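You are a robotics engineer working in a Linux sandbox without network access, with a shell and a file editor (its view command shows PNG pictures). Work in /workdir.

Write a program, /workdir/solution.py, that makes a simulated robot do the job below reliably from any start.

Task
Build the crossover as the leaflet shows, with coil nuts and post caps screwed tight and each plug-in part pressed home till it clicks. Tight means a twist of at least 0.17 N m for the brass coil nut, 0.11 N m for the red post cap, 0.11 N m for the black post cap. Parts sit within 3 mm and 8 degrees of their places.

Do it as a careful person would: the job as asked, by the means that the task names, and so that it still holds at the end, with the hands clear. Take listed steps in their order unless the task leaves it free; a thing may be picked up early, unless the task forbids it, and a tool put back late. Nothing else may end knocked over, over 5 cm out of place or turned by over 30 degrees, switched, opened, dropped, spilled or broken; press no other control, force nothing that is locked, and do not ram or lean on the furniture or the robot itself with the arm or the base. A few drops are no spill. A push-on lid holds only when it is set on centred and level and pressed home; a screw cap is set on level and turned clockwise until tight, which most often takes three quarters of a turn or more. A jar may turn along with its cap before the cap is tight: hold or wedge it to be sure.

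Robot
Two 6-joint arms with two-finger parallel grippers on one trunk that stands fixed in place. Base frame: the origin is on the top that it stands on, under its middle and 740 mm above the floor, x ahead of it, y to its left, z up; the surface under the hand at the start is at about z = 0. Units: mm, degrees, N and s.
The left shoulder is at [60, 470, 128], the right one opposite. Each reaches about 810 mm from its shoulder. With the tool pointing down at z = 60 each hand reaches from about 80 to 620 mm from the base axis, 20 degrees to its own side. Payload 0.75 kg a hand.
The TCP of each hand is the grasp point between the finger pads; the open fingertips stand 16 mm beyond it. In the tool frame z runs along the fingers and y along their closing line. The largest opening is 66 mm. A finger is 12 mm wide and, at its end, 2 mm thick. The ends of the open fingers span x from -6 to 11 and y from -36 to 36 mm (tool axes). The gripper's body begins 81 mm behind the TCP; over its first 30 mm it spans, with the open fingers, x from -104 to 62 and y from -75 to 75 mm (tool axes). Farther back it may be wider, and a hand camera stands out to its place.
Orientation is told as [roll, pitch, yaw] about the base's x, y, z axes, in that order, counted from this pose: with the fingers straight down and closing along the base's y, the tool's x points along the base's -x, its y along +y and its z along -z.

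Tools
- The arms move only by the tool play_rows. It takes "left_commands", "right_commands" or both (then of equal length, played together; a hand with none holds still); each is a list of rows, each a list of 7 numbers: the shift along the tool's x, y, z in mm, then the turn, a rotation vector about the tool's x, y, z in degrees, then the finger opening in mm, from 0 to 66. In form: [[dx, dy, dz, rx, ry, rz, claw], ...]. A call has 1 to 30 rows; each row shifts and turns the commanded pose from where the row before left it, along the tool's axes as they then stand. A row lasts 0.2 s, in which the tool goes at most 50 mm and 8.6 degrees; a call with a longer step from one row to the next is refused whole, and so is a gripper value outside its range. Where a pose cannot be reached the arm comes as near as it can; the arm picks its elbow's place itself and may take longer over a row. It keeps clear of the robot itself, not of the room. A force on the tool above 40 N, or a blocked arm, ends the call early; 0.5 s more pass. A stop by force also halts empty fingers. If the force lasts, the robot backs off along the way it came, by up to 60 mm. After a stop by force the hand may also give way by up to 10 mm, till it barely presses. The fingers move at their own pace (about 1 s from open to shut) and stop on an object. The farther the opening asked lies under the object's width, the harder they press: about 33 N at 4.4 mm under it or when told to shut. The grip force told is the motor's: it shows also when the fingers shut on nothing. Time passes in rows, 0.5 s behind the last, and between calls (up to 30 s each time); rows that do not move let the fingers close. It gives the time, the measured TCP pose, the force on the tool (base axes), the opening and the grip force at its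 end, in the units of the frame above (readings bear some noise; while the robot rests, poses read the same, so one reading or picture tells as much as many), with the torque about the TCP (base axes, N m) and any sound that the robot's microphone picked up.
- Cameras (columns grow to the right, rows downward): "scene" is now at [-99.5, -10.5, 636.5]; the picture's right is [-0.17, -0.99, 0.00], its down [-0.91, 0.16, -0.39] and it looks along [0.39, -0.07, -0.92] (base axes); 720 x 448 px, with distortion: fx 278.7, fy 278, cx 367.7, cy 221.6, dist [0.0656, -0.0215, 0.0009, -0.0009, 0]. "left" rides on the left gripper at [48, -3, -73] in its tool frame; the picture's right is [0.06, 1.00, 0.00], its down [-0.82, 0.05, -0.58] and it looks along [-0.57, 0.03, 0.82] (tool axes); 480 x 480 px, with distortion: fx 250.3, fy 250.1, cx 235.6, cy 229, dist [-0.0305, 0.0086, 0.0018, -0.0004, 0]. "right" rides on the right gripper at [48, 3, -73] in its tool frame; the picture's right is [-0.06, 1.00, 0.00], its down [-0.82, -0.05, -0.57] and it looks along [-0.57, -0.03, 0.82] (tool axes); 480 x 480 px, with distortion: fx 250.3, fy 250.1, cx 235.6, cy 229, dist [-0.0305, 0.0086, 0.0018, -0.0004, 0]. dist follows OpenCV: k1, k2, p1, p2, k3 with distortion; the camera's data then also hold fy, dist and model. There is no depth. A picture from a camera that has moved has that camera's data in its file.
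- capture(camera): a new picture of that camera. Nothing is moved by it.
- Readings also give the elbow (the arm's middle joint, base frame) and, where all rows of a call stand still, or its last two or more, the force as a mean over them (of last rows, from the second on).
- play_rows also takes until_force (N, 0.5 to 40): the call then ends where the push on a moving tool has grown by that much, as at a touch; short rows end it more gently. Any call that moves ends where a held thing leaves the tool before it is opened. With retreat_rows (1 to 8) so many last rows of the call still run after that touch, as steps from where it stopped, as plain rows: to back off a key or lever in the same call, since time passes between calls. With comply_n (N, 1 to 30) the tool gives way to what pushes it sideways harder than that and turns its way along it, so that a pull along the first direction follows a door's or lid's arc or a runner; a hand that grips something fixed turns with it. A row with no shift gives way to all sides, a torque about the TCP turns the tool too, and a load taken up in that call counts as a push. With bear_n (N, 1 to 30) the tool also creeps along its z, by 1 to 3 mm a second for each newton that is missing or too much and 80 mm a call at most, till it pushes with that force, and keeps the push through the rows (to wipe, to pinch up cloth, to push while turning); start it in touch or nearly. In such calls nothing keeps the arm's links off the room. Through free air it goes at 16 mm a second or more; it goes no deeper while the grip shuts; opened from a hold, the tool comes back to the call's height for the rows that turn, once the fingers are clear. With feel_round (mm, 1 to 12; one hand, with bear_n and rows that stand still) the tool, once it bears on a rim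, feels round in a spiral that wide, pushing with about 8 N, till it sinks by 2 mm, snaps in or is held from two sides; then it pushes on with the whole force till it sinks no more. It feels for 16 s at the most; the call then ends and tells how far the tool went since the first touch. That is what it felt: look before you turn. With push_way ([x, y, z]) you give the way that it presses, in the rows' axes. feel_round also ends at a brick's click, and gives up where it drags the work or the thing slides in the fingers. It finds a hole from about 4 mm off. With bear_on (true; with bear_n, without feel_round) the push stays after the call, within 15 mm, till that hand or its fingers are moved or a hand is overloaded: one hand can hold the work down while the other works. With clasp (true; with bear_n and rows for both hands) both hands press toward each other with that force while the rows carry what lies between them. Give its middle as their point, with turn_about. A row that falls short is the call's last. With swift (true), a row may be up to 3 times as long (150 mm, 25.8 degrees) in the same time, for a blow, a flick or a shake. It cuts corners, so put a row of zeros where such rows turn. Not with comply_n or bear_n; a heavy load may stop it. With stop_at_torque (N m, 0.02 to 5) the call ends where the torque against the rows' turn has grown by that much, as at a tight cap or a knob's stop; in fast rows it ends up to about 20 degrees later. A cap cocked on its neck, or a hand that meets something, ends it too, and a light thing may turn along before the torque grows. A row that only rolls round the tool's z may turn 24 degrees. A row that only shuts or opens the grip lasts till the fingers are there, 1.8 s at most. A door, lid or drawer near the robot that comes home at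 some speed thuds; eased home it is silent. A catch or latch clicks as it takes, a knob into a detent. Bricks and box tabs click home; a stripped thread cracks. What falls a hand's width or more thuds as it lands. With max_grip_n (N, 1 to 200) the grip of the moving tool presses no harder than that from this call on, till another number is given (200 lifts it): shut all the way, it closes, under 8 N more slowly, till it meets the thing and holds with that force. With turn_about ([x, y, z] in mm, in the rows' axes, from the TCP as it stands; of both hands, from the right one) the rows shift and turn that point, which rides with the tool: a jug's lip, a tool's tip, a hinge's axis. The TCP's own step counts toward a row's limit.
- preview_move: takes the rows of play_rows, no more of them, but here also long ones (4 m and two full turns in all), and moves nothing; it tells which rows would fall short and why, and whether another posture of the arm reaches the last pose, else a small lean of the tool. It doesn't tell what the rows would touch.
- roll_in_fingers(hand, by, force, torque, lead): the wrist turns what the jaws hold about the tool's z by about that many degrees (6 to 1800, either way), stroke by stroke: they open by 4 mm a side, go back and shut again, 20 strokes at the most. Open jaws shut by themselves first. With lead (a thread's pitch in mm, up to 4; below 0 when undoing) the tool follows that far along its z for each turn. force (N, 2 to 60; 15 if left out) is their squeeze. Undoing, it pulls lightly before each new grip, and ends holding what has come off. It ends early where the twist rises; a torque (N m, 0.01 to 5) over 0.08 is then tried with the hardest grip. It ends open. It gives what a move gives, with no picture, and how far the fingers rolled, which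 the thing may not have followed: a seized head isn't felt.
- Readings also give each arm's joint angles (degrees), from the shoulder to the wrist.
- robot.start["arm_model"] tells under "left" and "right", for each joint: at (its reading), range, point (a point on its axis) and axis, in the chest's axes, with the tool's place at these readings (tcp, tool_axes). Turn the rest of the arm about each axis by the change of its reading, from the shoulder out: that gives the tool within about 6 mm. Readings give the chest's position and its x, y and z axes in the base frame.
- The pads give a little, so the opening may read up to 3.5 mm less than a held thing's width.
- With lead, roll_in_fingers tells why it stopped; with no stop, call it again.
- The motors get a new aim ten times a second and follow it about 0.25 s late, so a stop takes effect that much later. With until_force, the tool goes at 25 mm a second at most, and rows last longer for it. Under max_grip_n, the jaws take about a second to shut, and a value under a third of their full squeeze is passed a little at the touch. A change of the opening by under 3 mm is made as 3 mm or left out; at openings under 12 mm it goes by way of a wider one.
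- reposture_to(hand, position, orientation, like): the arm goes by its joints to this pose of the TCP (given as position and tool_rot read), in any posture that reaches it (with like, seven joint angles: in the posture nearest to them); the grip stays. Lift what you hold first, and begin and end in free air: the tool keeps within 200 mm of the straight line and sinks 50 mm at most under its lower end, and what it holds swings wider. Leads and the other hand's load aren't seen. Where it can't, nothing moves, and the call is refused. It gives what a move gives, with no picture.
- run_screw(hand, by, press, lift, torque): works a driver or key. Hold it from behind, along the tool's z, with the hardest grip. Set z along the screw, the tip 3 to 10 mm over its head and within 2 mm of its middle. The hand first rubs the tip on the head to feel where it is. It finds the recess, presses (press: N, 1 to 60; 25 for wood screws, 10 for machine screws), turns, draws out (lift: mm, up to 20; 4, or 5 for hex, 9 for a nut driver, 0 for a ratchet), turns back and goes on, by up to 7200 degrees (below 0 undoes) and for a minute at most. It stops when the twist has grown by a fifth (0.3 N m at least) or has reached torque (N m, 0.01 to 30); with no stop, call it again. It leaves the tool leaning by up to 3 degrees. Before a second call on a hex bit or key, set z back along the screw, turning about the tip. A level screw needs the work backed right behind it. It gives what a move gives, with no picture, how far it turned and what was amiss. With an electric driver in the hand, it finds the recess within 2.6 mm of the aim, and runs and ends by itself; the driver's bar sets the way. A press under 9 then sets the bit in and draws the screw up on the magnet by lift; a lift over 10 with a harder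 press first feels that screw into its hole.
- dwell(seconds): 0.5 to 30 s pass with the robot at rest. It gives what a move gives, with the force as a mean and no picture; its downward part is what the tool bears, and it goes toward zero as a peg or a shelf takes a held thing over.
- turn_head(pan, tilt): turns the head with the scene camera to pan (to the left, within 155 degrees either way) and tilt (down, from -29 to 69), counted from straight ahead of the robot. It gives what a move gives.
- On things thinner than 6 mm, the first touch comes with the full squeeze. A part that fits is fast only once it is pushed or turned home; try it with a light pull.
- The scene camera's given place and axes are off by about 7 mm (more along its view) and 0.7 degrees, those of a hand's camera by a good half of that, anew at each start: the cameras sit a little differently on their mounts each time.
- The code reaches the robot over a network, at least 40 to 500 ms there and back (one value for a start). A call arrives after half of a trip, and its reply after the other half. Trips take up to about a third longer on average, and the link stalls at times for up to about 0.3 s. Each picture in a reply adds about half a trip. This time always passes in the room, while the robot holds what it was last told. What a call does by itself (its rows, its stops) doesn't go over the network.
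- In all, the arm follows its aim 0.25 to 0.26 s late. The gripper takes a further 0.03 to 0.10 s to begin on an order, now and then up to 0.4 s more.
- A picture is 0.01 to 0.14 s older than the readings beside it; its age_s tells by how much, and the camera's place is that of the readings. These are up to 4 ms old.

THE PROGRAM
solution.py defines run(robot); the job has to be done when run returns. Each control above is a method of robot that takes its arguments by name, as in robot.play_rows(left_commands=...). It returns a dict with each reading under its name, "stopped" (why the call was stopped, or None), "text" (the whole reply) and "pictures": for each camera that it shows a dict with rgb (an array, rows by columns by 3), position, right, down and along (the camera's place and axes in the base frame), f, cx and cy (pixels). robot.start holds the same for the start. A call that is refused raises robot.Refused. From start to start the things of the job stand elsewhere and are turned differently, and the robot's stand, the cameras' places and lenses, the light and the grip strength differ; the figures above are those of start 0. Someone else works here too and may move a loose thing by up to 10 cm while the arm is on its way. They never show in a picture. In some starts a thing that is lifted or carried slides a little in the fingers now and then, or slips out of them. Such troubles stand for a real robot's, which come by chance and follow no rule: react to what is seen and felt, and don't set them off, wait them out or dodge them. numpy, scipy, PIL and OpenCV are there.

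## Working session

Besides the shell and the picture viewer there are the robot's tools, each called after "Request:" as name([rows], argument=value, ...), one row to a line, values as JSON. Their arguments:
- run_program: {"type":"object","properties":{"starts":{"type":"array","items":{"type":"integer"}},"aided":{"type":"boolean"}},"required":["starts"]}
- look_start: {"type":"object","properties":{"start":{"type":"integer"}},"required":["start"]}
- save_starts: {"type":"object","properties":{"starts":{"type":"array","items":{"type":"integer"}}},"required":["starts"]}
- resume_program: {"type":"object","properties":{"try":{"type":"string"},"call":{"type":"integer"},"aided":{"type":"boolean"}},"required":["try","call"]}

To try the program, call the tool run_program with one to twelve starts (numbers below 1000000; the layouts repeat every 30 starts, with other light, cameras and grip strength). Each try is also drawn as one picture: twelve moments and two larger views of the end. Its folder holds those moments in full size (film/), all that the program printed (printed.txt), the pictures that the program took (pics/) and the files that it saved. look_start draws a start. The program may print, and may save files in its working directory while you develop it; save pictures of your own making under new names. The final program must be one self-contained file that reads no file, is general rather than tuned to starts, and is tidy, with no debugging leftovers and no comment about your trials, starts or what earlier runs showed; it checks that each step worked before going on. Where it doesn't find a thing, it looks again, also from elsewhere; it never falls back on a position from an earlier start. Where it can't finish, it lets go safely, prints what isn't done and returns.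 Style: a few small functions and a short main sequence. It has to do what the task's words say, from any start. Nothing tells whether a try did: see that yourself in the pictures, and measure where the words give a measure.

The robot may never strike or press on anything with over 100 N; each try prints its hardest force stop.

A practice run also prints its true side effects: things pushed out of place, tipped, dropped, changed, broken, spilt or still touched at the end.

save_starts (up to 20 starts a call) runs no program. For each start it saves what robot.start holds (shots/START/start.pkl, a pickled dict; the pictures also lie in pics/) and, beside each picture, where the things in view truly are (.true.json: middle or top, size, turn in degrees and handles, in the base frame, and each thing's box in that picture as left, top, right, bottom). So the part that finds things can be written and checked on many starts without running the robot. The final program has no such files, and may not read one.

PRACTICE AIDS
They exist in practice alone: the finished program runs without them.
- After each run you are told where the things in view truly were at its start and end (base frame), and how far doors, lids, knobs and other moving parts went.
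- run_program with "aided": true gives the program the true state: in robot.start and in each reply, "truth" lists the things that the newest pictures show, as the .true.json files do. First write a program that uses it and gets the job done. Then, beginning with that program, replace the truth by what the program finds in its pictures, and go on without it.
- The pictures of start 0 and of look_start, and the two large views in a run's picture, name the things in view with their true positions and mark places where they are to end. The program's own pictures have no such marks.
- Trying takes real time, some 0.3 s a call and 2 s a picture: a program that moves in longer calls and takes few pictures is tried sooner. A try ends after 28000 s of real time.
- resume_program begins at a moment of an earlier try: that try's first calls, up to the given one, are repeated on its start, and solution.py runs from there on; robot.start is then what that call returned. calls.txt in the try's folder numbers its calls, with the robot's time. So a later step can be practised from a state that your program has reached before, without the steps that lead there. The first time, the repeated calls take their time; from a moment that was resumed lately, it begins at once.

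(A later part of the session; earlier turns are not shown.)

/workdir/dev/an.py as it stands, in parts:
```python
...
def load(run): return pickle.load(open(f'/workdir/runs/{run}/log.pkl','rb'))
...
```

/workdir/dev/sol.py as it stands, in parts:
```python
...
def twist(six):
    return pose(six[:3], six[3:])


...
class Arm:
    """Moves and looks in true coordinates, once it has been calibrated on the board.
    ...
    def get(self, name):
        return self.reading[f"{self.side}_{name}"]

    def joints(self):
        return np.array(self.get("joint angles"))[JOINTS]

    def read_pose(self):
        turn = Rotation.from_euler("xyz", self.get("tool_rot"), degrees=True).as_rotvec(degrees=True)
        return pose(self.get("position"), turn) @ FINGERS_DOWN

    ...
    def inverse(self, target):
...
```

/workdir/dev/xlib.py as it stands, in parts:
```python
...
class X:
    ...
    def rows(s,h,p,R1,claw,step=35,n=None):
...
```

```bash
cd /workdir; awk '/MARK R2plug/,/Not done/' runs/028_start38/printed.txt | cut -c1-200 | head -70; echo; awk '/MARK L2thread/,/MARK IN\+thread/' runs/028_start33/printed.txt | cut -c1-200 | grep -v "height_on_spot\| roll " | head -70
```

```text
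MARK R2plug 608 t=1048
[610]          search whole 0.86 err [-0.8  0.2 -0.2] yaw 0 tilt 0
[610]     search green resistor/R2 -> r [ 259.9 -271.2   19.     0.     0.    96.3]
[612]          refit whole 0.79 err [-1.1 -0.4  0.2] yaw 0 tilt 0
[614]          refit whole 0.81 err [-0.7 -0.6  0.4] yaw 0 tilt 0
[616]          refit whole 0.79 err [-0.6 -0.5  0.2] yaw 0 tilt 0
[617]      grasp r green resistor/R2 -> None [  0.9   0.   20.3   0.  179.9   0. ]
[620]          sight whole 0.60 stay
[620]          sight whole 0.62 slide [ 0.4  0.   0.4  0.  -2.7  0. ] held err [ 0.2 -0.4 -0.3] yaw -0 tilt 0 gap 14.8
          board 0.51 0.28 moved [-0.39  0.11 -0.24  0.08] vs truth [0.23 0.2 ]
A step went wrong: the green resistor is not in the fingers.
[626]     free_hands green resistor/R2 -> None
[630]          search whole 0.44 err [ 223.3 -161.8  -13.3] yaw 3 tilt 0
[632]          search whole 0.43 err [ 242.4 -158.   -13.8] yaw 5 tilt 0
[634]          search whole 0.00 
[636]          search whole 0.00 
[638]          search whole 0.00 
[640]          search whole 0.00 
[642]          search whole 0.42 err [267.9  54.7 -13.2] yaw -1 tilt 0
[644]          search whole 0.00 
[646]          search whole 0.00 
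[648]          search whole 0.00 
[651]          search whole 0.00 
[653]          search whole 0.53 err [248.6  15.9 -13.2] yaw -11 tilt 0
[655]          search whole 0.00 
[657]          search whole 0.00 
[659]          search whole 0.00 
[661]          search whole 0.18 err [-19.  152.1 -13.3] yaw 1 tilt 0
[663]          search whole 0.34 err [ 71.8 161.6 -13.2] yaw 89 tilt 0
[665]          search whole 0.47 err [-21.6 161.  -13.5] yaw -88 tilt 0
[667]          search whole 0.00 
[669]          search whole 0.00 
[669]     search green resistor/R2 -> l [531.3 -51.4  19.    0.    0.   79.3]
A step went wrong: the left hand cannot reach [531. -51.  94.].
[673]     free_hands green resistor/R2 -> None
[678]          search whole 0.47 err [ 223.2 -161.3  -13.2] yaw 2 tilt 0
[680]          search whole 0.44 err [ 242.6 -157.5  -13.8] yaw 4 tilt 0
[682]          search whole 0.00 
[684]          search whole 0.00 
[686]          search whole 0.00 
[688]          search whole 0.00 
[690]          search whole 0.45 err [268.4  54.1 -13.3] yaw -3 tilt 0
[692]          search whole 0.00 
[694]          search whole 0.00 
[696]          search whole 0.00 
[699]          search whole 0.00 
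[701]          search whole 0.50 err [268.9  47.6 -13.2] yaw -25 tilt 0
[703]          search whole 0.00 
[705]          search whole 0.00 
[707]          search whole 0.00 
[709]          search whole 0.27 err [-15.9 162.9 -13.4] yaw -79 tilt 0
[711]          search whole 0.25 err [ 71.9 152.3 -13.3] yaw -3 tilt 0
[713]          search whole 0.52 err [-21.7 161.4 -13.3] yaw -90 tilt 0
[715]          search whole 0.00 
[717]          search whole 0.00 
[717]     search green resistor/R2 -> l [261.   94.1  19.    0.    0.    0.2]
[719]          refit whole 0.48 err [-21.6 153.  -13.5] yaw -91 tilt 0
A step went wrong: the green resistor is no longer where it was.
[724]     free_hands green resistor/R2 -> None
[729]          search whole 0.46 err [ 223.6 -161.7  -13.2] yaw 3 tilt 0
[731]          search whole 0.43 err [ 242.  -157.7  -13.7] yaw 6 tilt 0
[733]          search whole 0.00 
[735]          search whole 0.00 
[737]          search whole 0.00 
[739]          search whole 0.00 
[741]          search whole 0.44 err [269.3  54.8 -13.2] yaw -6 tilt 0
[743]          search whole 0.00 
[745]          search whole 0.00 
[747]          search whole 0.00 
[750]          search whole 0.00 

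MARK L2thread 190 t=363
[192]          search whole 0.84 err [-0.4  0.5 -0.6] tilt 0
[192]     search brass coil nut/L2 -> l [238.9 187.5   5.    0.    0.   -0. ]
[194]          refit whole 0.85 err [-0.3  0.7 -0.3] tilt 0
[196]          refit whole 0.81 err [ 0.1  1.1 -0.4] tilt 0
[202]          refit whole 0.83 err [ 0.4  1.  -0.6] tilt 0
[203]      grasp l brass coil nut/L2 -> None [  -0.     0.    18.8   -0.  -179.9   -0. ]
[206]          sight whole 0.46 stay
[206]          sight whole 0.45 slide [ 0.8  0.  -1.5  0.   0.4  0. ] held err [ 0.7  0.7 -0.6] tilt 0 gap 23.7
[208]        press 2 off [-0.91 -0.67 -0.94] F [-0.6, 1.2, 10.8]
[211]     set_down l brass coil nut/L2 -> None
[214]          refit whole 0.81 err [-1.2 -0.2  0.9] tilt 0
[218]          refit whole 0.73 err [-1.9 -0.2  0.9] tilt 0
[226]          refit whole 0.75 err [-1.2  0.   0.2] tilt 0
[227]      grasp r brass coil nut/L2 -> None [ -0.9   0.   16.7   0.  179.8   0. ]
[229]      ** travel ['stopped in row 7 (right hand): the held thing left the tool; the commanded pose is now the measured one']
A step went wrong: stopped in row 7 (right hand): the held thing left the tool; the commanded pose is now the measured one.
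[234]     free_hands brass coil nut/L2 -> None
[241]          search whole 0.33 err [-14.7  22.2 -25.5] tilt 0
[243]          search whole 0.00 
[245]          search whole 0.00 
[247]          search whole 0.00 
[249]          search whole 0.81 err [-0.4  1.4  0. ] tilt 0
[249]     search brass coil nut/L2 -> l [221.9   8.4  22.6   0.    0.    0. ]
[251]          refit whole 0.80 err [-0.8  0.7  0.7] tilt 0
[254]          refit whole 0.73 err [-0.7  0.8  0.7] tilt 0
[258]          refit whole 0.75 err [-0.6  0.9  0.5] tilt 0
[259]      grasp l brass coil nut/L2 -> None [ -0.4   0.   18.6   0.  180.    0. ]
[262]          sight whole 0.44 stay
[262]          sight whole 0.46 slide [ 0.1  0.  -0.5  0.   1.9  0. ] held err [-0.2  1.1  0.3] tilt 1 gap 23.5
[268]        press 2 off [-0.33  2.02 -0.21] F [0.5, -2.1, 6.6]
[271]     set_down l brass coil nut/L2 -> None
[274]          refit whole 0.79 err [-1.1  0.1  1.1] tilt 0
[279]          refit whole 0.74 err [-1.2  0.4  1.1] tilt 0
[286]          refit whole 0.74 err [-0.8  0.4  0.5] tilt 0
[287]      grasp r brass coil nut/L2 -> None [  -0.4    0.    18.2   -0.  -180.    -0. ]
[290]          sight whole 0.43 stay
[290]          sight whole 0.49 slide [ 0.9  0.  -2.6  0.  -5.1  0. ] held err [-0.6  0.5  1.5] tilt 1 gap 23.3
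[292]          sight whole 0.43 stay
[292]          sight whole 0.45 slide [-1.9  0.   0.6  0.   2.3  0. ] held err [-1.3 -0.1  1.3] tilt 1 gap 23.3
[298]        press 3 off [-1.1   0.19  2.32] F [-0.6, -0.6, 12.7]
[298]      slip_in r -> True
[298]     engage r brass coil nut/L2 -> None
[352]      ** screw_home ['stopped in row 14 (right hand): the torque grew by the amount asked; the commanded pose is now the measured one']
[365]      tighten r brass coil nut/L2 -> True
[368]    install brass coil nut/L2 -> True
MARK IN+thread 368 t=692
```

```bash
cd /workdir; awk '/MARK L1thread/,/MARK L2thread/' runs/028_start52/printed.txt | cut -c1-200 | grep -v " roll " | head -50;  awk '/MARK C1plug/,/MARK C2plug/' runs/028_start52/printed.txt | cut -c1-200 | grep -v "stay\|slip_in r -> False" | awk 'NR<16 || NR>30' | head -80
```

```text
MARK L1thread 111 t=194
[114]          search whole 0.81 err [ 0.2 -0.3 -0.3] tilt 0
[114]     search brass coil nut/L1 -> l [283.1 215.9   5.    0.    0.    0. ]
[116]          refit whole 0.82 err [ 0.6  0.  -0.4] tilt 0
[118]          refit whole 0.80 err [ 1.3 -0.  -0.5] tilt 0
[120]          refit whole 0.82 err [ 1.5  0.  -0.4] tilt 0
[121]      grasp l brass coil nut/L1 -> None [  -0.4    0.    18.2   -0.  -180.    -0. ]
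[122]      ** pick ['stopped in row 8 (left hand): the held thing left the tool; the commanded pose is now the measured one']
A step went wrong: stopped in row 8 (left hand): the held thing left the tool; the commanded pose is now the measured one.
[127]     free_hands brass coil nut/L1 -> None
[131]          height_on_spot whole 0.24 err [  48.2 -131.8   51.6] tilt 0
[131]      height_on_spot l brass coil nut/L1 -> None
[133]          search whole 0.82 err [ 0.4 -0.3 -0.2] tilt 0
[133]     search brass coil nut/L1 -> l [283.4 214.8   5.    0.    0.   -0. ]
[135]          refit whole 0.82 err [ 0.7 -0.2 -0.4] tilt 0
[137]          refit whole 0.81 err [ 1.3 -0.2 -0.2] tilt 0
[140]          refit whole 0.79 err [ 1.8 -0.1 -0.4] tilt 0
[141]      grasp l brass coil nut/L1 -> None [  -0.2    0.    18.7   -0.  -180.    -0. ]
[144]          sight whole 0.32 stay
[144]          sight whole 0.47 slide [ 0.4  0.  -2.   0.  -8.1  0. ] held err [ 0.7 -0.5 -0.5] tilt 0 gap 23.7
[146]          sight whole 0.43 stay
[146]          sight whole 0.41 slide [-2.   0.   2.4  0.  -3.9  0. ] held err [ 0.8 -0.6 -1. ] tilt 0 gap 23.7
A step went wrong: something is under the left hand.
[155]          sight whole 0.39 stay
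[155]          sight whole 0.49 slide [ 0.3  0.  -1.   0.  -8.   0. ] held err [ 0.6 -0.2  0.1] tilt 1 gap 23.7
[158]        press 2 off [-0.45  0.19 -0.03] F [0.7, 1.4, 13.9]
[161]      set_down l brass coil nut/L1 -> None
[166]     free_hands brass coil nut/L1 -> None
[170]          height_on_spot whole 0.27 err [  47.7 -131.8   51.9] tilt 0
[170]      height_on_spot l brass coil nut/L1 -> None
[172]          search whole 0.82 err [ 0.9 -0.2 -0.2] tilt 0
[172]     search brass coil nut/L1 -> l [283.9 214.    5.    0.    0.   -0. ]
[174]          refit whole 0.78 err [ 0.8  0.1 -0.3] tilt 0
[176]          refit whole 0.81 err [ 1.3 -0.2 -0.8] tilt 0
[179]          refit whole 0.82 err [ 1.7 -0.2 -0.6] tilt 0
[180]      grasp l brass coil nut/L1 -> None [  -0.1    0.    18.3   -0.  -180.    -0. ]
[183]          sight whole 0.22 stay
[183]          sight whole 0.48 slide [ 0.4  0.  -2.1  0.  -8.3  0. ] held err [ 1.2 -0.7 -0.9] tilt 1 gap 23.7
[185]          sight whole 0.48 stay
[185]          sight whole 0.44 slide [-1.9  0.   2.1  0.  -4.3  0. ] held err [ 1.4 -0.1 -0.6] tilt 1 gap 23.7
[196]        press 3 off [-0.7  0.5  0.7] F [-1.6, 3.3, 3.8]
[196]      slip_in l -> True
[196]     engage l brass coil nut/L1 -> None
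[201]          height_on_spot whole 0.59 err [-0.  -0.4  0.6] tilt 0
[201]       height_on_spot l brass coil nut/L1 -> 30.8
[209]          height_on_spot whole 0.58 err [-0.1  0.2 -1. ] tilt 0
[209]       height_on_spot l brass coil nut/L1 -> 29.4
[215]          height_on_spot whole 0.57 err [ 0.2 -0.6  0.4] tilt 0
[215]       height_on_spot l brass coil nut/L1 -> 29.9
[221]          height_on_spot whole 0.58 err [-0.2  0.2 -1.4] tilt 0
MARK C1plug 478 t=869
[481]          search whole 0.82 err [ 1.1 -0.7 -0.8] yaw 0 tilt 0
[481]     search blue plug-in capacitor/C1 -> r [ 351.  -397.5   19.     0.     0.    88.3]
[483]          refit whole 0.83 err [-0.4  0.1  0.8] yaw -1 tilt 0
[485]          refit whole 0.80 err [-0.5 -0.1  0.7] yaw -2 tilt 0
[488]          refit whole 0.80 err [-0.6  0.4  0.5] yaw -1 tilt 0
[489]      grasp r blue plug-in capacitor/C1 -> None [ -0.6   0.   21.6   0.  180.    0. ]
[492]          sight whole 0.58 slide [-0.3  0.   0.2  0.   0.2  0. ] held err [-0.2  0.3  0.3] yaw -5 tilt 1 gap 19.6
[494]          sight whole 0.55 slide [-0.4  0.   0.1  0.   0.3  0. ] held err [-0.6  0.6 -0.1] yaw -5 tilt 1 gap 19.6
[501]        press 3 off [0.13 0.63 5.16] F [1.1, 0.4, 13.4]
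[504]          sight whole 0.61 slide [-0.3  0.   0.1  0.   1.3  0. ] held err [ 0.   0.5 -0.6] yaw -4 tilt 1 gap 19.6
[515]        press 3 off [ 0.22 -0.08  4.89] F [-1.1, -0.8, 12.8]
[518]          sight whole 0.53 slide [-0.5  0.   0.3  0.   1.2  0. ] held err [-0.1  0.3  0.1] yaw -4 tilt 1 gap 19.6
[529]        press 3 off [-0.57 -0.62  5.93] F [-0.4, 0.1, 12.3]
[532]          sight whole 0.55 slide [-0.6  0.   0.3  0.   1.3  0. ] held err [-0.6 -0.1 -0.1] yaw -5 tilt 1 gap 19.6
[618]          sight whole 0.50 slide [-1.3  0.   1.6  0.   3.6  0. ] held err [ 0.1  0.2 -0.4] yaw -6 tilt 8 gap 19.6
[624]        press 3 off [-0.4  -0.5   7.03] F [-1.6, -2.2, 15.2]
A step went wrong: the blue plug-in capacitor does not go on to C1.
[630]          sight whole 0.51 slide [-2.   0.  -0.5  0.   7.7  0. ] held err [-1.1  0.4  1.5] yaw -8 tilt 7 gap 19.6
[639]        press 3 off [ 3.31 -0.84  7.67] F [-1.2, -3.7, 25.1]
[644]        press 3 off [2.11 4.72 4.75] F [-0.2, 3.9, 17.9]
[654]        press 3 off [2.99 0.56 7.96] F [-1.1, -0.4, 26.5]
[661]        press 3 off [1.78 0.08 7.63] F [-2.0, -0.8, 28.7]
[667]        press 3 off [3.01 0.69 6.9 ] F [-2.5, -0.7, 29.4]
[674]        press 3 off [1.1  0.54 6.98] F [-4.4, -1.1, 29.6]
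[684]        press 3 off [1.5  0.93 6.78] F [-4.5, -0.5, 27.8]
[691]        press 3 off [1.08 0.93 6.77] F [-3.1, -1.6, 29.5]
[699]        press 3 off [1.69 0.38 6.71] F [-1.8, 0.2, 29.1]
[709]        press 3 off [2.08 0.44 6.6 ] F [-2.0, -1.1, 28.5]
[715]        press 3 off [1.92 0.22 6.31] F [-2.1, -1.5, 29.1]
[724]        press 3 off [1.89 0.75 6.21] F [-4.4, -2.7, 30.9]
A step went wrong: the blue plug-in capacitor does not go back into its holes.
[730]          sight whole 0.26 slide [  2.3   0.  -10.1   0.   -0.5   0. ] held err [-1.8  0.1 -1.6] yaw -13 tilt 14 gap 19.6
[737]        press 3 off [1.31 0.08 6.29] F [-3.1, -1.1, 26.8]
[742]        press 3 off [1.6  0.75 5.87] F [-4.4, -2.5, 28.6]
[753]        press 3 off [ 0.9  -0.08  5.26] F [-3.7, -2.5, 25.5]
[762]        press 3 off [1.5  0.52 5.06] F [-2.1, -1.7, 24.0]
[769]        press 3 off [0.91 0.32 5.05] F [-0.5, -0.7, 21.6]
[775]        press 3 off [1.3  0.21 4.94] F [-2.0, -0.5, 24.4]
[788]        press 3 off [0.29 0.25 4.86] F [-1.6, -1.2, 19.6]
[798]        press 3 off [0.99 0.23 4.57] F [-2.3, -1.5, 24.2]
[811]        press 3 off [1.29 0.12 4.58] F [-1.2, 0.1, 19.6]
[823]        press 3 off [1.69 0.34 4.37] F [-1.0, -0.7, 19.9]
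[831]        press 3 off [-0.4   0.14  4.21] F [-1.3, -1.9, 22.8]
[839]        press 3 off [0.49 0.16 3.86] F [-2.2, -0.9, 23.4]
[839]       slip_in r -> True
[840]        press 2 off [0.99 1.31 7.82] F [-5.1, -1.1, 26.0]
[844]      set_down r blue plug-in capacitor/C1 -> None
[847]     free_hands blue plug-in capacitor/C1 -> None
[851]          search whole 0.82 err [ 1.  -0.3 -0.7] yaw 1 tilt 0
[851]     search blue plug-in capacitor/C1 -> r [ 352.9 -397.2   19.     0.     0.    88. ]
[853]          refit whole 0.82 err [-0.2  0.5  0.6] yaw -1 tilt 0
[855]          refit whole 0.83 err [-0.4  0.2  0.6] yaw -1 tilt 0
[857]          refit whole 0.80 err [-0.2  0.5  0.5] yaw -1 tilt 0
[858]      grasp r blue plug-in capacitor/C1 -> None [ -0.9   0.   21.5   0.  179.9   0. ]
[861]          sight whole 0.61 slide [0.2 0.  0.7 0.  0.1 0. ] held err [ 0.3  0.3 -0.6] yaw -3 tilt 1 gap 19.3
[863]          sight whole 0.60 slide [0.2 0.  0.5 0.  0.3 0. ] held err [ 0.2  0.1 -0.5] yaw -3 tilt 1 gap 19.3
[874]        press 3 off [ 0.24 -0.01  4.05] F [-1.9, -0.3, 15.3]
[877]          sight whole 0.61 slide [ 0.4  0.   0.6  0.  -0.9  0. ] held err [ 0.1  0.1 -0.7] yaw -3 tilt 1 gap 19.3
[885]        press 3 off [ 0.18 -0.07  4.34] F [0.2, -1.0, 13.5]
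[888]          sight whole 0.59 slide [ 0.5  0.   0.5  0.  -1.1  0. ] held err [-0.5  0.1 -0.8] yaw -3 tilt 1 gap 19.3
[892]        press 3 off [-0.03  0.69  5.88] F [-1.6, -1.1, 15.7]
[895]          sight whole 0.57 slide [0.2 0.  0.7 0.  0.5 0. ] held err [ 0.2 -0.5 -0.8] yaw -3 tilt 0 gap 19.3
[906]        press 3 off [ 0.84 -0.31  5.91] F [-1.5, -1.8, 14.6]
[909]          sight whole 0.59 slide [0.2 0.  0.6 0.  0.4 0. ] held err [ 0.2 -0.5 -0.6] yaw -3 tilt 0 gap 19.3
[911]        press 3 off [-0.43 -0.09  5.71] F [-0.9, -2.6, 14.7]
[914]          sight whole 0.60 slide [0.1 0.  0.7 0.  0.3 0. ] held err [-0.6  0.3 -0.6] yaw -3 tilt 0 gap 19.3
[921]        press 3 off [-0.13  0.42  5.51] F [-0.1, 2.4, 12.8]
[924]          sight whole 0.61 slide [-0.3  0.   0.6  0.   3.1  0. ] held err [ 0.1 -0.2 -0.3] yaw -3 tilt 3 gap 19.3
[935]        press 3 off [ 0.41 -0.48  3.12] F [-0.4, -0.5, 9.7]
[935]      slip_in r -> True
[935]     engage r blue plug-in capacitor/C1 -> None
[936]        press 6 off [0.02 2.98 5.92] F [1.8, 6.1, 16.7]
[937]        press 10 off [0.32 2.27 4.92] F [4.7, 5.8, 14.7]
[938]      ** click_home ['heard: snap']
[938]        press 14 off [ 0.24 -0.52 -1.78] F [4.2, 7.1, 18.3]
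[941]    install blue plug-in capacitor/C1 -> True
MARK C2plug 941 t=1676
```

```bash
cd /workdir/dev; cat ds.py an.py q1.py; cat > m1.py <<'E'
import pickle,sys,numpy as np
from sol import *
np.set_printoptions(precision=1,suppress=True,linewidth=200)
run,a,b=sys.argv[1],int(sys.argv[2]),int(sys.argv[3])
L=pickle.load(open(f'/workdir/runs/{run}/log.pkl','rb'))
for e in L:
    if not a<=e.get('n',-1)<=b: continue
    if e['kind']=='play_rows':
        k=[x for x in e['args'] if x.endswith('commands')][0]; s=k.split('_')[0]; r=e['reply']; rows=np.array(e['args'][k])
        print(e['n'],e['stage'],s,len(rows),'sum',rows[:,:6].sum(0),'op',rows[-1,6],'pos',np.array(r[s+'_position']),'rot',np.array(r[s+'_tool_rot']),'F',r[s+'_contact_force'],'gap',r[s+'_finger_gap'],r[s+'_grip_force'],'t',r['clock'],r.get('heard') or '')
    elif e['kind']=='view':
        print(e['n'],'view',e['tag'],[(t['centre'],t['yaw'],t.get('tilt')) for t in e['truth'] or [] if e['part'] and t['name']==e['part'][0]])
E
python3 m1.py 028_start38 612 630; python3 m1.py 028_start33 226 234; python3 m1.py 028_start52 120 124;  python3 m1.py 028_start45 549 555
```

```text
from an import *
import sol
from sol import *
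np.set_printoptions(precision=2,suppress=True,linewidth=170)
def dataset(run):
    L=load(run); W=[e for e in L if e['kind']=='world']; W=W[0]['toworld'] if W else np.eye(4); out=[]; board=None
    for e in L:
        if e['kind']=='world': board=e['board']
        if e['kind']=='board': board=e['after']
        if e['kind']=='view':
            v=View.__new__(View); v.__dict__.update(e['view']); v.u8=v.rgb; v.side=e['side']; v.tag=e['tag']; v.truth=e['truth']; v.mount=e['mount']; v.n=e.get('n'); v.run=run; v.W=W; v.board=board
            v.open=v.open.astype('u1')
            v.part=[p for p in PARTS if e.get('part') and p.name==e['part'][0] and p.spot==e['part'][2]]; v.part=v.part[0] if v.part else None; out.append(v)
    return out
def live(v):
    w=View.__new__(View); w.__dict__.update(v.__dict__); w.rgb=v.u8.astype('f4'); w.open=v.open.astype('f4'); return w
def tframes(v,part):
    out=[]
    for t in v.truth or []:
        if t['name']==part.name:
            c=apply(v.W,t['centre']); z=np.mean(t['foot_top_z'])-part.height/2+(6 if part.kind=='plug' else 0)
            out.append(pose((c[0],c[1],z),(0,0,t['yaw']%180 if part.kind=='plug' else 0)))
    return out
def tframe(v,part=None):
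    f=tframes(v,part or v.part)
    return min(f,key=lambda f:norm(f[:3,3]-v.tool[:3,3])) if f else None
def crop(v,frame,h,size=200,im=None,scale=1):
    c=np.round(v.pixels(frame,[(0,0,h/2)])[0]*scale).astype(int); im=v.u8 if im is None else im; s=int(size*scale/2)
    im=cv2.copyMakeBorder(im,s,s,s,s,0); c=np.clip(c,0,int(479*scale)); return im[c[1]:c[1]+2*s,c[0]:c[0]+2*s]
RUNS=['025_start3','026_start5','026_start22','026_start19','026_start12','026_start8','026_start4']
def cached(run):
    out=[]
    for d in pickle.load(open(f'/workdir/dev/data_{run}.pkl','rb')):
        v=View.__new__(View); v.__dict__.update(d); v.part=[p for p in PARTS if p.name==v.part[0] and p.spot==v.part[2]][0] if v.part else None; out.append(v)
    return out
def good(v):
    return not ((v.run=='026_start4' and v.n>340) or (v.run=='026_start8' and v.n>79 and v.part.spot in('L2','C1','C3')))
def lean(run):
    L=load(run); W=[e for e in L if e['kind']=='world']; W=W[0]['toworld'] if W else np.eye(4); out=[]
    for e in L:
        if e['kind']=='view':
            v=View.__new__(View); v.__dict__.update(e['view']); v.side=e['side']; v.tag=e['tag']; v.truth=e['truth']; v.mount=e['mount']; v.n=e['n']; v.run=run; v.W=W; v.board=e['board']; v.held=e['held']
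            v.part=[p for p in PARTS if e.get('part') and p.name==e['part'][0] and p.spot==e['part'][2]]; v.part=v.part[0] if v.part else None; out.append(v)
    P=sorted(glob.glob(f'/workdir/runs/{run}/pics/*.png'),key=lambda p:int(p.split('/')[-1].split('_')[0]))[3:]
    assert len(P)==len(out),(len(P),len(out))
    for v,p in zip(out,P): v.png=p
    return out
_live=live
def live(v):
    if hasattr(v,'u8'): return _live(v)
    w=View.__new__(View); w.__dict__.update(v.__dict__); w.u8=np.array(Image.open(v.png).convert('RGB')); w.rgb=w.u8.astype('f4')
    w.open=np.pad(np.ones((472,472),'f4'),4); w.hide([w.pixels(w.tool,c) for c in finger_corners(w.gap)]); return w
def fits(run): return {e['n']:Fit(*e['fit']) for e in load(run) if e['kind']=='fit'}
import pickle, numpy as np, cv2, glob
from scipy.spatial.transform import Rotation as Rot
from PIL import Image, ImageDraw
def load(run): return pickle.load(open(f'/workdir/runs/{run}/log.pkl','rb'))
def K(p): return np.array([[p['f'],0,p['cx']],[0,p['fy'],p['cy']],[0,0,1]])
def camR(p):
    U,_,V=np.linalg.svd(np.array([p['right'],p['down'],p['along']]).T); return U@V
def proj(p,R,t,P):
    c=(np.asarray(P,float)-t)@R
    x,y=c[...,0]/c[...,2],c[...,1]/c[...,2]; k1,k2,p1,p2,k3=p['dist']; r=x*x+y*y
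    g=1+k1*r+k2*r*r
    return np.stack([p['f']*(x*g+2*p1*x*y+p2*(r+2*x*x))+p['cx'],p['fy']*(y*g+p1*(r+2*y*y)+2*p2*x*y)+p['cy']],-1)
def ortho(p,R,t,c,z,s=3,W=150,H=105):
    u=np.arange(-W*s,W*s+1)/s; v=np.arange(H*s,-H*s-1,-1)/s
    U,V=np.meshgrid(u,v); P=np.stack([c[0]+V,c[1]-U,np.full_like(U,z)],-1)
    q=proj(p,R,t,P).astype('f4'); q[((P-t)@R)[...,2]<10]=-1
    return cv2.remap(p['rgb'],q[...,0],q[...,1],cv2.INTER_CUBIC)
def tile(ims,out,cols=3,scale=1,labels=None):
    ims=[Image.fromarray(np.ascontiguousarray(i)).convert('RGB') for i in ims]
    ims=[i.resize((int(i.width*scale),int(i.height*scale)),Image.BICUBIC) for i in ims]
    w=max(i.width for i in ims);h=max(i.height for i in ims)
    W=Image.new('RGB',(w*min(cols,len(ims)),h*((len(ims)+cols-1)//cols)))
    for k,i in enumerate(ims):
        ImageDraw.Draw(i).text((3,3),str(labels[k] if labels else k),fill=(255,255,0)); W.paste(i,(k%cols*w,k//cols*h))
    W.save('/workdir/pics/'+out)
class FakeRobot:
    def __init__(s,n): s.start=pickle.load(open(f'/workdir/shots/{n}/start.pkl','rb'))
def views(run,cls):
    out=[]
    for e in load(run):
        if e['kind']=='view':
            v=cls.__new__(cls); v.__dict__.update(e['view']); v.rgb=v.rgb.astype('f4'); v.side=e['side']; v.tag=e['tag']; v.truth=e['truth']; v.mount=e['mount']; v.clock=e['clock']; out.append(v)
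    return out
def draw(v,pts,col=(255,0,255),im=None,scale=1,gamma=.7):
    if im is None: im=cv2.resize((255*(v.rgb/255)**gamma).astype('u1'),None,fx=scale,fy=scale,interpolation=cv2.INTER_CUBIC)
    for q in np.asarray(pts).reshape(-1,2):
        x,y=np.round((q+.5)*scale-.5).astype(int)
        if 0<=x<im.shape[1] and 0<=y<im.shape[0]: cv2.circle(im,(x,y),1 if scale>1.5 else 0,col,-1)
    return im
from ds import *
for r,a,b,side in [('027_start4',205,219,'left'),('027_start15',416,425,'right')]:
  for e in load(r):
    if e['kind']=='mark': print(e['tag'],[x['bias'] for x in e['arms']])
    if e['kind']=='play_rows' and a<=e['n']<=b and side+'_commands' in e['args']:
        R=e['reply']; rows=np.array(e['args'][side+'_commands']); print(e['n'],e['stage'],R[side+'_position'],R[side+'_tool_rot'],R[side+'_joint angles'],R[side+'_contact_force'],len(rows),rows[:,:6].sum(0))
V={v.n:v for v in lean('027_start8')}; F=fits('027_start8'); ims=[];lab=[]
for n in (511,515,517,538,564,573,622,682):
    w=live(V[n]); p=w.part; f=F[n].frame; t=tframe(w,p)
    im=draw(w,w.pixels(f,part_outline(w,f,LOOKS[p.name])[:,:3]),scale=3,gamma=.55)
    if n!=538: im=draw(w,w.pixels(t,part_outline(w,t,LOOKS[p.name])[::2,:3]),(0,255,255),im,3)
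    ims.append(crop(w,f,p.height/2,150,im,3)); lab.append(n)
tile(ims,'t1.png',4,1,lab)
612 view pick/grasp/refit [([265.0, -258.0, 24.0], -84.0, 0)]
613 pick/grasp right 7 sum [-0.3 -2.1 30.1  0.  -0.2 -0.4] op 35.0 pos [ 264.9 -257.6   61.3] rot [ -0.6   0.6 101.3] F [-0.2, -0.6, -1.5] gap 35.0 0.0 t 1060.4 
614 view pick/grasp/refit [([265.0, -258.0, 24.0], -84.0, 0)]
615 pick/grasp right 7 sum [-0.3 -0.4 25.  -0.  -0.  -0.2] op 35.0 pos [ 265.2 -257.5   37.1] rot [ -0.6   0.7 101.2] F [0.9, 1.1, -0.8] gap 35.0 0.1 t 1062.7 
616 view pick/grasp/refit [([265.0, -258.0, 24.0], -84.0, 0)]
617 pick/grasp right 1 sum [0. 0. 0. 0. 0. 0.] op 0.0 pos [ 264.7 -257.3   37.1] rot [ -0.5   0.7 101.3] F [1.8, 2.0, 0.4] gap 14.8 32.7 t 1064.2 
618 pick right 8 sum [ -0.9   0.  -18.4  -0.1   0.1  -0.2] op 0.0 pos [ 264.6 -257.3   56.1] rot [ -0.7   0.7 101.3] F [-0.1, -1.9, -1.3] gap 14.8 33.4 t 1066.4 
619 engage/carry/travel right 15 sum [-198.6  -52.7  -55.6    0.3   -0.1    6.9] op 0.0 pos [288.1 -54.4 111.2] rot [-1.2  0.8 94.4] F [-2.6, -4.4, -0.9] gap 14.8 33.4 t 1070.1 
620 view engage/carry/sight [([288.0, -56.0, 100.0], -90.0, 0)]
621 engage right 9 sum [-3.   1.3 53.1 -0.4 -0.1 -0.1] op 0.0 pos [288.  -50.   55.2] rot [-0.9  0.7 94.4] F [1.0, 2.7, 5.2] gap 10.3 32.9 t 1072.8 
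622 free_hands/withdraw/let_go left 1 sum [ 2.2  1.8  0.2 -0.   0.1 -0.1] op 40.5 pos [265.8 311.8 169.9] rot [-2.1 -0.8 -0.9] F [1.5, -1.8, 0.9] gap 40.3 0.0 t 1073.6 
623 free_hands/withdraw/let_go left 1 sum [0. 0. 0. 0. 0. 0.] op 40.5 pos [265.6 312.  169.7] rot [-2.1 -0.8 -0.9] F [2.1, -1.9, 0.9] gap 40.3 0.0 t 1074.4 
624 free_hands/withdraw/let_go right 1 sum [-2.9 -1.   2.8  0.1  0.   0.1] op 0.0 pos [288.  -50.   55.2] rot [-0.9  0.7 94.4] F [-3.9, -8.3, 2.0] gap 10.3 33.1 t 1075.2 
625 free_hands/withdraw/let_go right 1 sum [0. 0. 0. 0. 0. 0.] op 35.0 pos [288.1 -49.7  55. ] rot [-0.9  0.7 94.4] F [-1.9, -3.3, 1.0] gap 35.0 0.1 t 1076.5 
626 free_hands/withdraw right 8 sum [ -0.4  -1.2 -44.9   0.    0.    0.1] op 35.0 pos [287.4 -48.2  89.2] rot [-0.4  1.5 94.4] F [1.0, 0.7, -2.2] gap 35.0 0.1 t 1078.7 
627 travel right 19 sum [  6.2 -43.  -68.6 -14.2  10.8  89.3] op 35.0 pos [325.8 -72.2 159.5] rot [-0.1 14.5  4.1] F [-1.7, -2.6, -1.9] gap 35.0 0.2 t 1083.2 
628 view  [([287.0, -54.0, 38.0], -90.0, 0)]
629 search/travel right 14 sum [  13.3 -222.    24.1    0.1   -5.1   -0.3] op 66.0 pos [ 329.7 -291.8  136.1] rot [0.7 9.9 4.5] F [2.5, 1.9, 0.9] gap 66.1 0.1 t 1088.0 
630 view search [([287.0, -54.0, 38.0], -90.0, 0)]
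226 view pick/grasp/refit [([276.0, 63.0, 54.0], -113.0, 0), ([229.0, 19.0, 29.0], -96.0, 0)]
227 pick/grasp right 1 sum [0. 0. 0. 0. 0. 0.] op 0.0 pos [232.4   8.7  39.4] rot [-2.7  1.6 -8.2] F [-0.7, -3.0, -1.3] gap 23.5 33.1 t 429.5 
228 pick right 8 sum [  0.4  -1.7 -16.2   0.4   0.1  -0.1] op 0.0 pos [231.7   8.5  54.9] rot [-3.   1.7 -8.2] F [1.4, 4.2, -0.8] gap 23.5 33.0 t 431.9 
229 engage/carry/travel right 13 sum [ -61.9 -125.1  -36.2   -0.8    0.3    0.2] op 0.0 pos [247.7 -44.4  95.2] rot [-3.1  2.  -7.9] F [-1.4, -1.4, 0.5] gap 0.0 25.8 t 434.7 
230 free_hands/withdraw/let_go left 1 sum [ 0.  0. -0. -0. -0.  0.] op 43.0 pos [271.8 304.4 170.3] rot [-4.1  3.1  2.3] F [0.2, -1.3, 0.5] gap 42.6 0.0 t 435.7 
231 free_hands/withdraw/let_go left 1 sum [0. 0. 0. 0. 0. 0.] op 43.0 pos [271.7 304.4 170.3] rot [-4.1  3.1  2.3] F [0.5, -1.0, 0.5] gap 42.6 0.0 t 436.7 
232 free_hands/withdraw/let_go right 1 sum [-0. -0. -0.  0. -0.  0.] op 0.0 pos [247.8 -44.2  95.5] rot [-3.1  2.  -7.9] F [-1.2, -1.9, -0.7] gap 0.0 25.9 t 437.7 
233 free_hands/withdraw/let_go right 1 sum [0. 0. 0. 0. 0. 0.] op 43.0 pos [247.8 -44.   95.5] rot [-3.   2.  -7.8] F [0.6, 1.4, 0.6] gap 42.4 0.1 t 439.5 
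234 free_hands/withdraw right 8 sum [  1.3  -1.3 -45.3  -0.1  -0.   -0.2] op 43.0 pos [248.1 -43.7 136.3] rot [-3.2  2.1 -7.7] F [-0.1, 0.2, -1.2] gap 42.4 0.0 t 441.9 
120 view pick/grasp/refit [([278.0, 225.0, 12.0], -90.0, 0), ([278.0, 145.0, 12.0], -90.0, 0)]
121 pick/grasp left 1 sum [0. 0. 0. 0. 0. 0.] op 0.0 pos [279.4 219.9  21. ] rot [ 1.2 -2.7 -7.9] F [0.2, -0.2, 0.2] gap 23.7 32.6 t 210.2 
122 pick left 8 sum [ -1.1  -0.2 -17.7  -0.   -0.1   0. ] op 0.0 pos [280.2 219.9  39.6] rot [ 1.1 -3.  -7.9] F [0.3, 0.1, -1.4] gap 0.0 25.8 t 212.3 
123 free_hands/withdraw/let_go left 1 sum [ 0.  0. -0. -0. -0. -0.] op 0.0 pos [280.  219.7  39.6] rot [ 1.  -3.  -7.9] F [0.1, -0.5, 0.9] gap 0.0 25.3 t 213.2 
124 free_hands/withdraw/let_go left 1 sum [0. 0. 0. 0. 0. 0.] op 43.0 pos [280.4 220.   39.7] rot [ 1.2 -3.1 -7.9] F [-0.5, 0.3, 0.4] gap 43.0 0.0 t 214.8 
549 view pick/grasp/refit [([282.0, -315.0, 37.0], -95.0, 0)]
550 pick/grasp right 1 sum [0. 0. 0. 0. 0. 0.] op 0.0 pos [ 280.1 -311.3   41.2] rot [ -1.9  -1.6 101.9] F [1.4, 1.4, 0.3] gap 20.1 32.9 t 942.4 
551 pick right 8 sum [ -1.7  -0.3 -18.2   0.   -0.1   0.4] op 0.0 pos [ 279.6 -310.9   59.4] rot [ -2.3  -2.  101.8] F [0.3, 1.0, -1.3] gap 19.4 33.0 t 944.6 
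552 engage/carry/travel right 21 sum [-360.8  -52.6  -33.     0.2   -3.2   12.3] op 0.0 pos [291.2  51.9 112.3] rot [-1.9 -4.8 90. ] F [1.3, 2.8, 1.4] gap 19.4 32.9 t 949.4 
553 view engage/carry/sight [([295.0, 47.0, 96.0], -109.0, 2)]
554 engage right 8 sum [ 4.7  4.1 36.5 -1.6 -1.9  0.4] op 0.0 pos [287.4  50.6  68.4] rot [ 0.  -5.9 89.3] F [0.3, -1.3, -0.2] gap 19.4 33.0 t 951.9 
555 view engage/sight [([291.0, 46.0, 52.0], -109.0, 1)]
```

```bash
cd /workdir/dev
python3 m1.py 028_start4 270 276 | cut -c1-210; python3 m1.py 028_start4 331 334| cut -c1-210; python3 m1.py 028_start45 490 518| cut -c1-210; grep -B3 "under the" ../runs/028_start35/printed.txt | cut -c1-150
```

```text
270 view pick/grasp/refit [([276.0, 113.0, 54.0], -107.0, 0), ([228.0, 70.0, 29.0], -101.0, 0)]
271 pick/grasp right 6 sum [-0.5 -0.1 14.9  0.  -0.   0.1] op 43.0 pos [224.6  72.8  46.5] rot [ 1.8  1.1 -1.2] F [-0.3, -3.9, -0.4] gap 43.0 0.1 t 540.9 
272 pick/grasp right 5 sum [-0.1  0.   4.3  0.1  0.  -0. ] op 43.0 pos [225.   73.9  44. ] rot [ 2.1  1.  -1.3] F [0.7, 1.8, 0.4] gap 43.0 0.0 t 542.9 
273 pick/grasp right 5 sum [ 0.2 -0.6  2.8  0.3  0.1 -0.1] op 43.0 pos [225.2  74.4  43.4] rot [ 2.2  1.  -1. ] F [-1.6, -4.1, 0.6] gap 43.0 0.0 t 544.8 
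274 pick/grasp right 4 sum [ 0.3 -0.9  2.4  0.4  0.1  0.1] op 43.0 pos [224.9  74.2  43.5] rot [ 2.   1.1 -1. ] F [0.2, 0.4, 0.5] gap 43.0 0.1 t 546.5 
275 free_hands/withdraw/let_go left 1 sum [ 0.  0. -0.  0.  0.  0.] op 43.0 pos [269.3 303.7 166.7] rot [-1.1 -1.7  0. ] F [-0.1, -0.4, 0.2] gap 43.0 0.2 t 547.6 
276 free_hands/withdraw/let_go left 1 sum [0. 0. 0. 0. 0. 0.] op 43.0 pos [269.3 303.7 166.7] rot [-1.1 -1.7  0. ] F [-0.4, -0.2, -0.5] gap 43.0 0.1 t 548.7 
331 engage right 6 sum [-4.4  1.2 13.2 -0.5 -0.6 -0. ] op 0.0 pos [274.7 -61.   81.2] rot [ 2.6  0.2 -1.5] F [-0.7, -1.9, -0.8] gap 23.7 33.5 t 656.7 
332 view engage/sight [([276.0, 113.0, 54.0], -107.0, 0), ([279.0, -64.0, 71.0], -56.0, 1)]
333 free_hands/withdraw/let_go left 1 sum [ 0.  0. -0.  0. -0. -0.] op 43.0 pos [268.9 306.3 167.6] rot [-1.8 -1.9  0. ] F [0.8, -0.5, 0.3] gap 42.8 0.1 t 658.5 
334 free_hands/withdraw/let_go left 1 sum [0. 0. 0. 0. 0. 0.] op 43.0 pos [268.9 306.3 167.6] rot [-1.8 -1.9  0. ] F [0.4, 0.3, -0.4] gap 42.8 0.0 t 659.5 
490 view engage/sight [([290.0, 48.0, 58.0], -84.0, 2)]
491 engage/slip_in right 5 sum [ 5.7 -4.9  2.9 -0.   0.2 -0.1] op 0.0 pos [289.8  50.1  57.1] rot [ 0.  -2.5 89.8] F [1.0, 2.4, 0.4] gap 19.8 32.8 t 847.3 
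492 engage/slip_in right 5 sum [-0.9  0.3 -1.7  0.  -0.1  0.1] op 0.0 pos [290.1  51.9  62.6] rot [-0.2 -2.8 89.8] F [0.5, 3.5, 0.5] gap 19.8 33.2 t 848.9 
493 engage/slip_in right 4 sum [ 0.4  0.5  1.6 -0.1  0.1  0.1] op 0.0 pos [289.3  50.4  58.9] rot [ 0.1 -2.5 89.5] F [-1.7, -3.9, -1.3] gap 19.8 32.8 t 850.3 
494 engage/slip_in right 4 sum [-0.6  0.  -0.6  0.1 -0.1 -0.1] op 0.0 pos [290.3  51.5  60.4] rot [-0.1 -2.7 89.8] F [1.0, 5.3, 0.4] gap 19.8 32.8 t 851.7 
495 engage/slip_in right 4 sum [ 0.1  0.6  0.3 -0.   0.   0.1] op 0.0 pos [289.5  50.5  59. ] rot [ 0.  -2.5 89.8] F [1.9, 4.1, 0.3] gap 19.8 33.2 t 853.1 
496 engage/slip_in right 4 sum [-0.6  0.1 -0.5  0.  -0.1  0.1] op 0.0 pos [289.8  50.9  59.3] rot [ 0.  -2.7 89.8] F [-1.3, -1.8, -1.3] gap 19.8 33.2 t 854.6 
497 engage/slip_in right 4 sum [-0.3  0.3 -0.4  0.   0.   0.1] op 0.0 pos [289.6  51.8  60.7] rot [-0.1 -2.7 89.4] F [1.6, 2.3, 0.2] gap 19.8 32.9 t 856.0 
498 engage/slip_in right 16 sum [ 5.   1.5 26.4 -0.8  1.8  0.1] op 0.0 pos [289.8  51.2  56.7] rot [-0.2 -3.1 89.4] F [-1.4, -3.7, 13.5] gap 19.8 33.1 t 859.8 
499 engage/slip_in right 3 sum [ -4.6  -2.  -23.2   0.9  -2.3   0.2] op 0.0 pos [289.8  51.3  56.8] rot [-0.2 -3.1 89.4] F [1.4, 5.8, 5.3] gap 19.8 33.0 t 861.0 
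500 engage/slip_in right 6 sum [-0.3  0.6 -4.7 -0.2  0.4 -0.3] op 0.0 pos [289.4  51.7  62. ] rot [-0.1 -2.8 89.7] F [1.6, 3.7, 1.2] gap 19.8 33.3 t 862.8 
501 view engage/sight [([293.0, 45.0, 57.0], -84.0, 2)]
502 engage/slip_in right 5 sum [-5.  0.  3. -0.  0.  0.] op 0.0 pos [290.   56.6  60.5] rot [-0.1 -2.8 89.7] F [-2.1, -4.3, -1.2] gap 19.8 32.9 t 864.7 
503 engage/slip_in right 5 sum [ 1.2  0.4  0.3 -0.   0.1  0. ] op 0.0 pos [288.9  54.7  56.2] rot [ 0.  -2.5 89.7] F [2.6, 4.0, 2.1] gap 19.8 33.2 t 866.3 
504 engage/slip_in right 4 sum [ 0.1 -0.2 -2.3  0.  -0.1  0. ] op 0.0 pos [289.1  55.6  58.5] rot [ 0.1 -2.7 89.7] F [-1.0, -2.8, -1.6] gap 19.8 33.0 t 867.7 
505 engage/slip_in right 4 sum [ 0.5 -0.1 -0.9  0.1 -0.   0. ] op 0.0 pos [289.4  54.4  57.8] rot [ 0.1 -2.4 89.4] F [1.6, 3.2, -0.2] gap 19.8 33.2 t 869.1 
506 engage/slip_in right 4 sum [-0.2  0.  -1.3  0.1 -0.2 -0.2] op 0.0 pos [289.2  54.5  57. ] rot [ 0.  -2.5 89.7] F [-1.5, -2.9, -2.1] gap 19.8 32.7 t 870.5 
507 engage/slip_in right 4 sum [-0.  -0.  -1.8  0.  -0.1  0. ] op 0.0 pos [289.2  54.7  57.8] rot [ 0.  -2.5 89.7] F [3.2, 6.2, -0.4] gap 19.8 33.0 t 872.0 
508 engage/slip_in right 4 sum [-0.  -0.1 -1.3  0.  -0.1  0. ] op 0.0 pos [288.8  53.9  58.8] rot [ 0.  -2.5 89.7] F [-1.6, -3.3, -2.3] gap 19.8 32.5 t 873.4 
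509 engage/slip_in right 4 sum [-0.5 -0.3 -0.6  0.  -0.1  0. ] op 0.0 pos [289.4  54.8  62.1] rot [ 0.  -2.8 89.7] F [-2.3, -4.6, -2.4] gap 19.8 32.8 t 874.8 
510 engage/slip_in right 4 sum [0.3 0.1 1.3 0.  0.1 0. ] op 0.0 pos [289.9  54.7  61.9] rot [-0.1 -2.8 89.7] F [-0.5, -2.4, -0.7] gap 19.8 33.0 t 876.2 
511 engage/slip_in right 4 sum [ 0.2  0.4  1.1 -0.   0.1  0. ] op 0.0 pos [289.9  55.3  61.7] rot [-0.1 -2.9 89.7] F [0.5, -0.7, -1.4] gap 19.8 33.1 t 877.6 
512 engage/slip_in right 16 sum [ 5.   1.5 26.5 -0.8  1.8  0.1] op 0.0 pos [289.7  55.4  56.4] rot [-0.4 -3.1 89.8] F [0.7, 0.5, 12.8] gap 19.8 33.2 t 881.4 
513 engage/slip_in right 3 sum [ -5.4  -1.8 -23.    1.1  -2.2  -0.2] op 0.0 pos [289.7  55.5  56.5] rot [-0.4 -3.1 89.8] F [3.5, 5.8, 4.8] gap 19.8 32.9 t 882.6 
514 engage/slip_in right 6 sum [ 0.5  0.4 -5.  -0.3  0.4  0.1] op 0.0 pos [289.4  55.7  63.7] rot [-0.3 -3.  89.4] F [0.0, 1.2, -0.6] gap 19.8 33.0 t 884.5 
515 view engage/sight [([293.0, 49.0, 59.0], -84.0, 2)]
516 engage/slip_in right 5 sum [ 6.1  5.2  3.6 -0.1  0.2 -0.2] op 0.0 pos [283.3  49.   57.1] rot [-0.1 -2.7 89.7] F [-1.0, -1.8, -2.0] gap 19.8 32.6 t 886.3 
517 engage/slip_in right 5 sum [-1.6 -1.6 -1.6 -0.   0.   0. ] op 0.0 pos [286.   50.9  66.8] rot [-0.3 -3.  89.7] F [-2.4, -6.4, -1.2] gap 19.8 33.3 t 887.9 
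518 free_hands/withdraw/let_go left 1 sum [ 0. -0. -0.  0.  0.  0.] op 40.5 pos [263.9 302.5 170.2] rot [-1.1 -0.5  2.1] F [0.0, 0.7, -0.4] gap 41.0 0.0 t 888.7 
[506]      slip_in r -> False
[507]          sight whole 0.60 stay
[507]          sight whole 0.61 slide [-0.5  0.  -0.4  0.   0.1  0. ] held err [-0.8  1.6  0.1] yaw -1 tilt 0 gap 19.2
A step went wrong: something is under the right hand.
--
[608]          sight whole 0.61 slide [-0.1  0.   0.3  0.   0.1  0. ] held err [-0.3  0.8  0.1] yaw -0 tilt 6 gap 15.0
[610]          sight whole 0.55 stay
[610]          sight whole 0.55 slide [ 0.5  0.  -0.7  0.  -0.4  0. ] held err [ 0.2  0.2 -0.1] yaw -0 tilt 1 gap 15.0
A step went wrong: something is under the right hand.
--
[648]          sight whole 0.59 slide [ 0.3  0.   0.3  0.  -0.3  0. ] held err [ 0.   0.4 -0.4] yaw -1 tilt 6 gap 14.7
[650]          sight whole 0.52 stay
[650]          sight whole 0.52 slide [ 0.5  0.  -0.1  0.  -0.5  0. ] held err [-0.5  0.2 -0. ] yaw 0 tilt 1 gap 14.7
A step went wrong: something is under the right hand.
--
[725]          sight whole 0.69 slide [-0.1  0.  -0.3  0.   0.7  0. ] held err [ 0.5  0.3 -0.3] yaw -0 tilt 1 gap 14.7
[727]          sight whole 0.68 stay
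[727]          sight whole 0.68 slide [ 0.2  0.  -0.4  0.  -0.2  0. ] held err [-0.1  0.5 -0.4] yaw -0 tilt 1 gap 14.7
A step went wrong: something is under the right hand.
```

```bash
cd /workdir/dev; cat > m2.py <<'E'
import pickle,sys,numpy as np,glob
from sol import *
np.set_printoptions(precision=2,suppress=True,linewidth=200)
class R: pass
def chain(run):
    n=int(run.split('start')[1]); r=R(); r.start=pickle.load(open(f'/workdir/shots/{n}/start.pkl','rb'))
    L=pickle.load(open(f'/workdir/runs/{run}/log.pkl','rb')); A={s:Arm(r,s) for s in('left','right')}; out=[]
    for e in L:
        if e['kind']!='play_rows': continue
        k=[x for x in e['args'] if x.endswith('commands')][0]; s=k.split('_')[0]; a=A[s]; rows=np.array(e['args'][k])
        q0=a.inverse(a.read_pose()); aims=[a.aim]
        for row in rows: aims.append(aims[-1]@twist(row[:6]))
        a.reading=e['reply']; a.aim=aims[-1]; q=a.inverse(a.read_pose())
        if e['reply']['stopped']: a.aim=a.read_pose(); out.append(dict(side=s,stop=1,n=e['n'])); continue
        still=[i for i,row in enumerate(rows) if not row[:6].any()]
        isgo=len(still)==2 and still[-1]==len(rows)-2
        try: out.append(dict(side=s,n=e['n'],stage=e['stage'],q0=q0,q=q,go=isgo,lead=a.inverse(aims[still[-1]]) if isgo else None,end=a.inverse(aims[-1]),F=e['reply'][s+'_contact_force'],J=a.joints(),reach=norm((a.read_pose()[:3,3]-a.shoulder)[:2])))
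        except Trouble: pass
    return out
if __name__=='__main__':
    for run in sys.argv[1:]:
        pickle.dump(chain(run),open(f'chain_{run}.pkl','wb'))
E
ls ../shots | tr '\n' ' '; ls ../runs | tail -20 | tr '\n' ' '
```

```text
0 1 10 11 12 13 14 15 16 17 18 19 2 20 21 22 23 24 25 26 27 28 29 3 30 31 32 33 34 35 36 37 38 39 4 5 6 7 8 9 022_start3 023_start3 024_start3 025_start3 026_start12 026_start19 026_start22 026_start4 026_start5 026_start8 027_start15 027_start4 027_start8 027_start9 028_start33 028_start35 028_start38 028_start4 028_start45 028_start52 
```

Request:
save_starts(starts=[45,52])

```text
shots/45: start.pkl, pics/000_scene.true.json, pics/000_right.true.json, pics/000_left.true.json
shots/52: start.pkl, pics/000_scene.true.json, pics/000_right.true.json, pics/000_left.true.json
```

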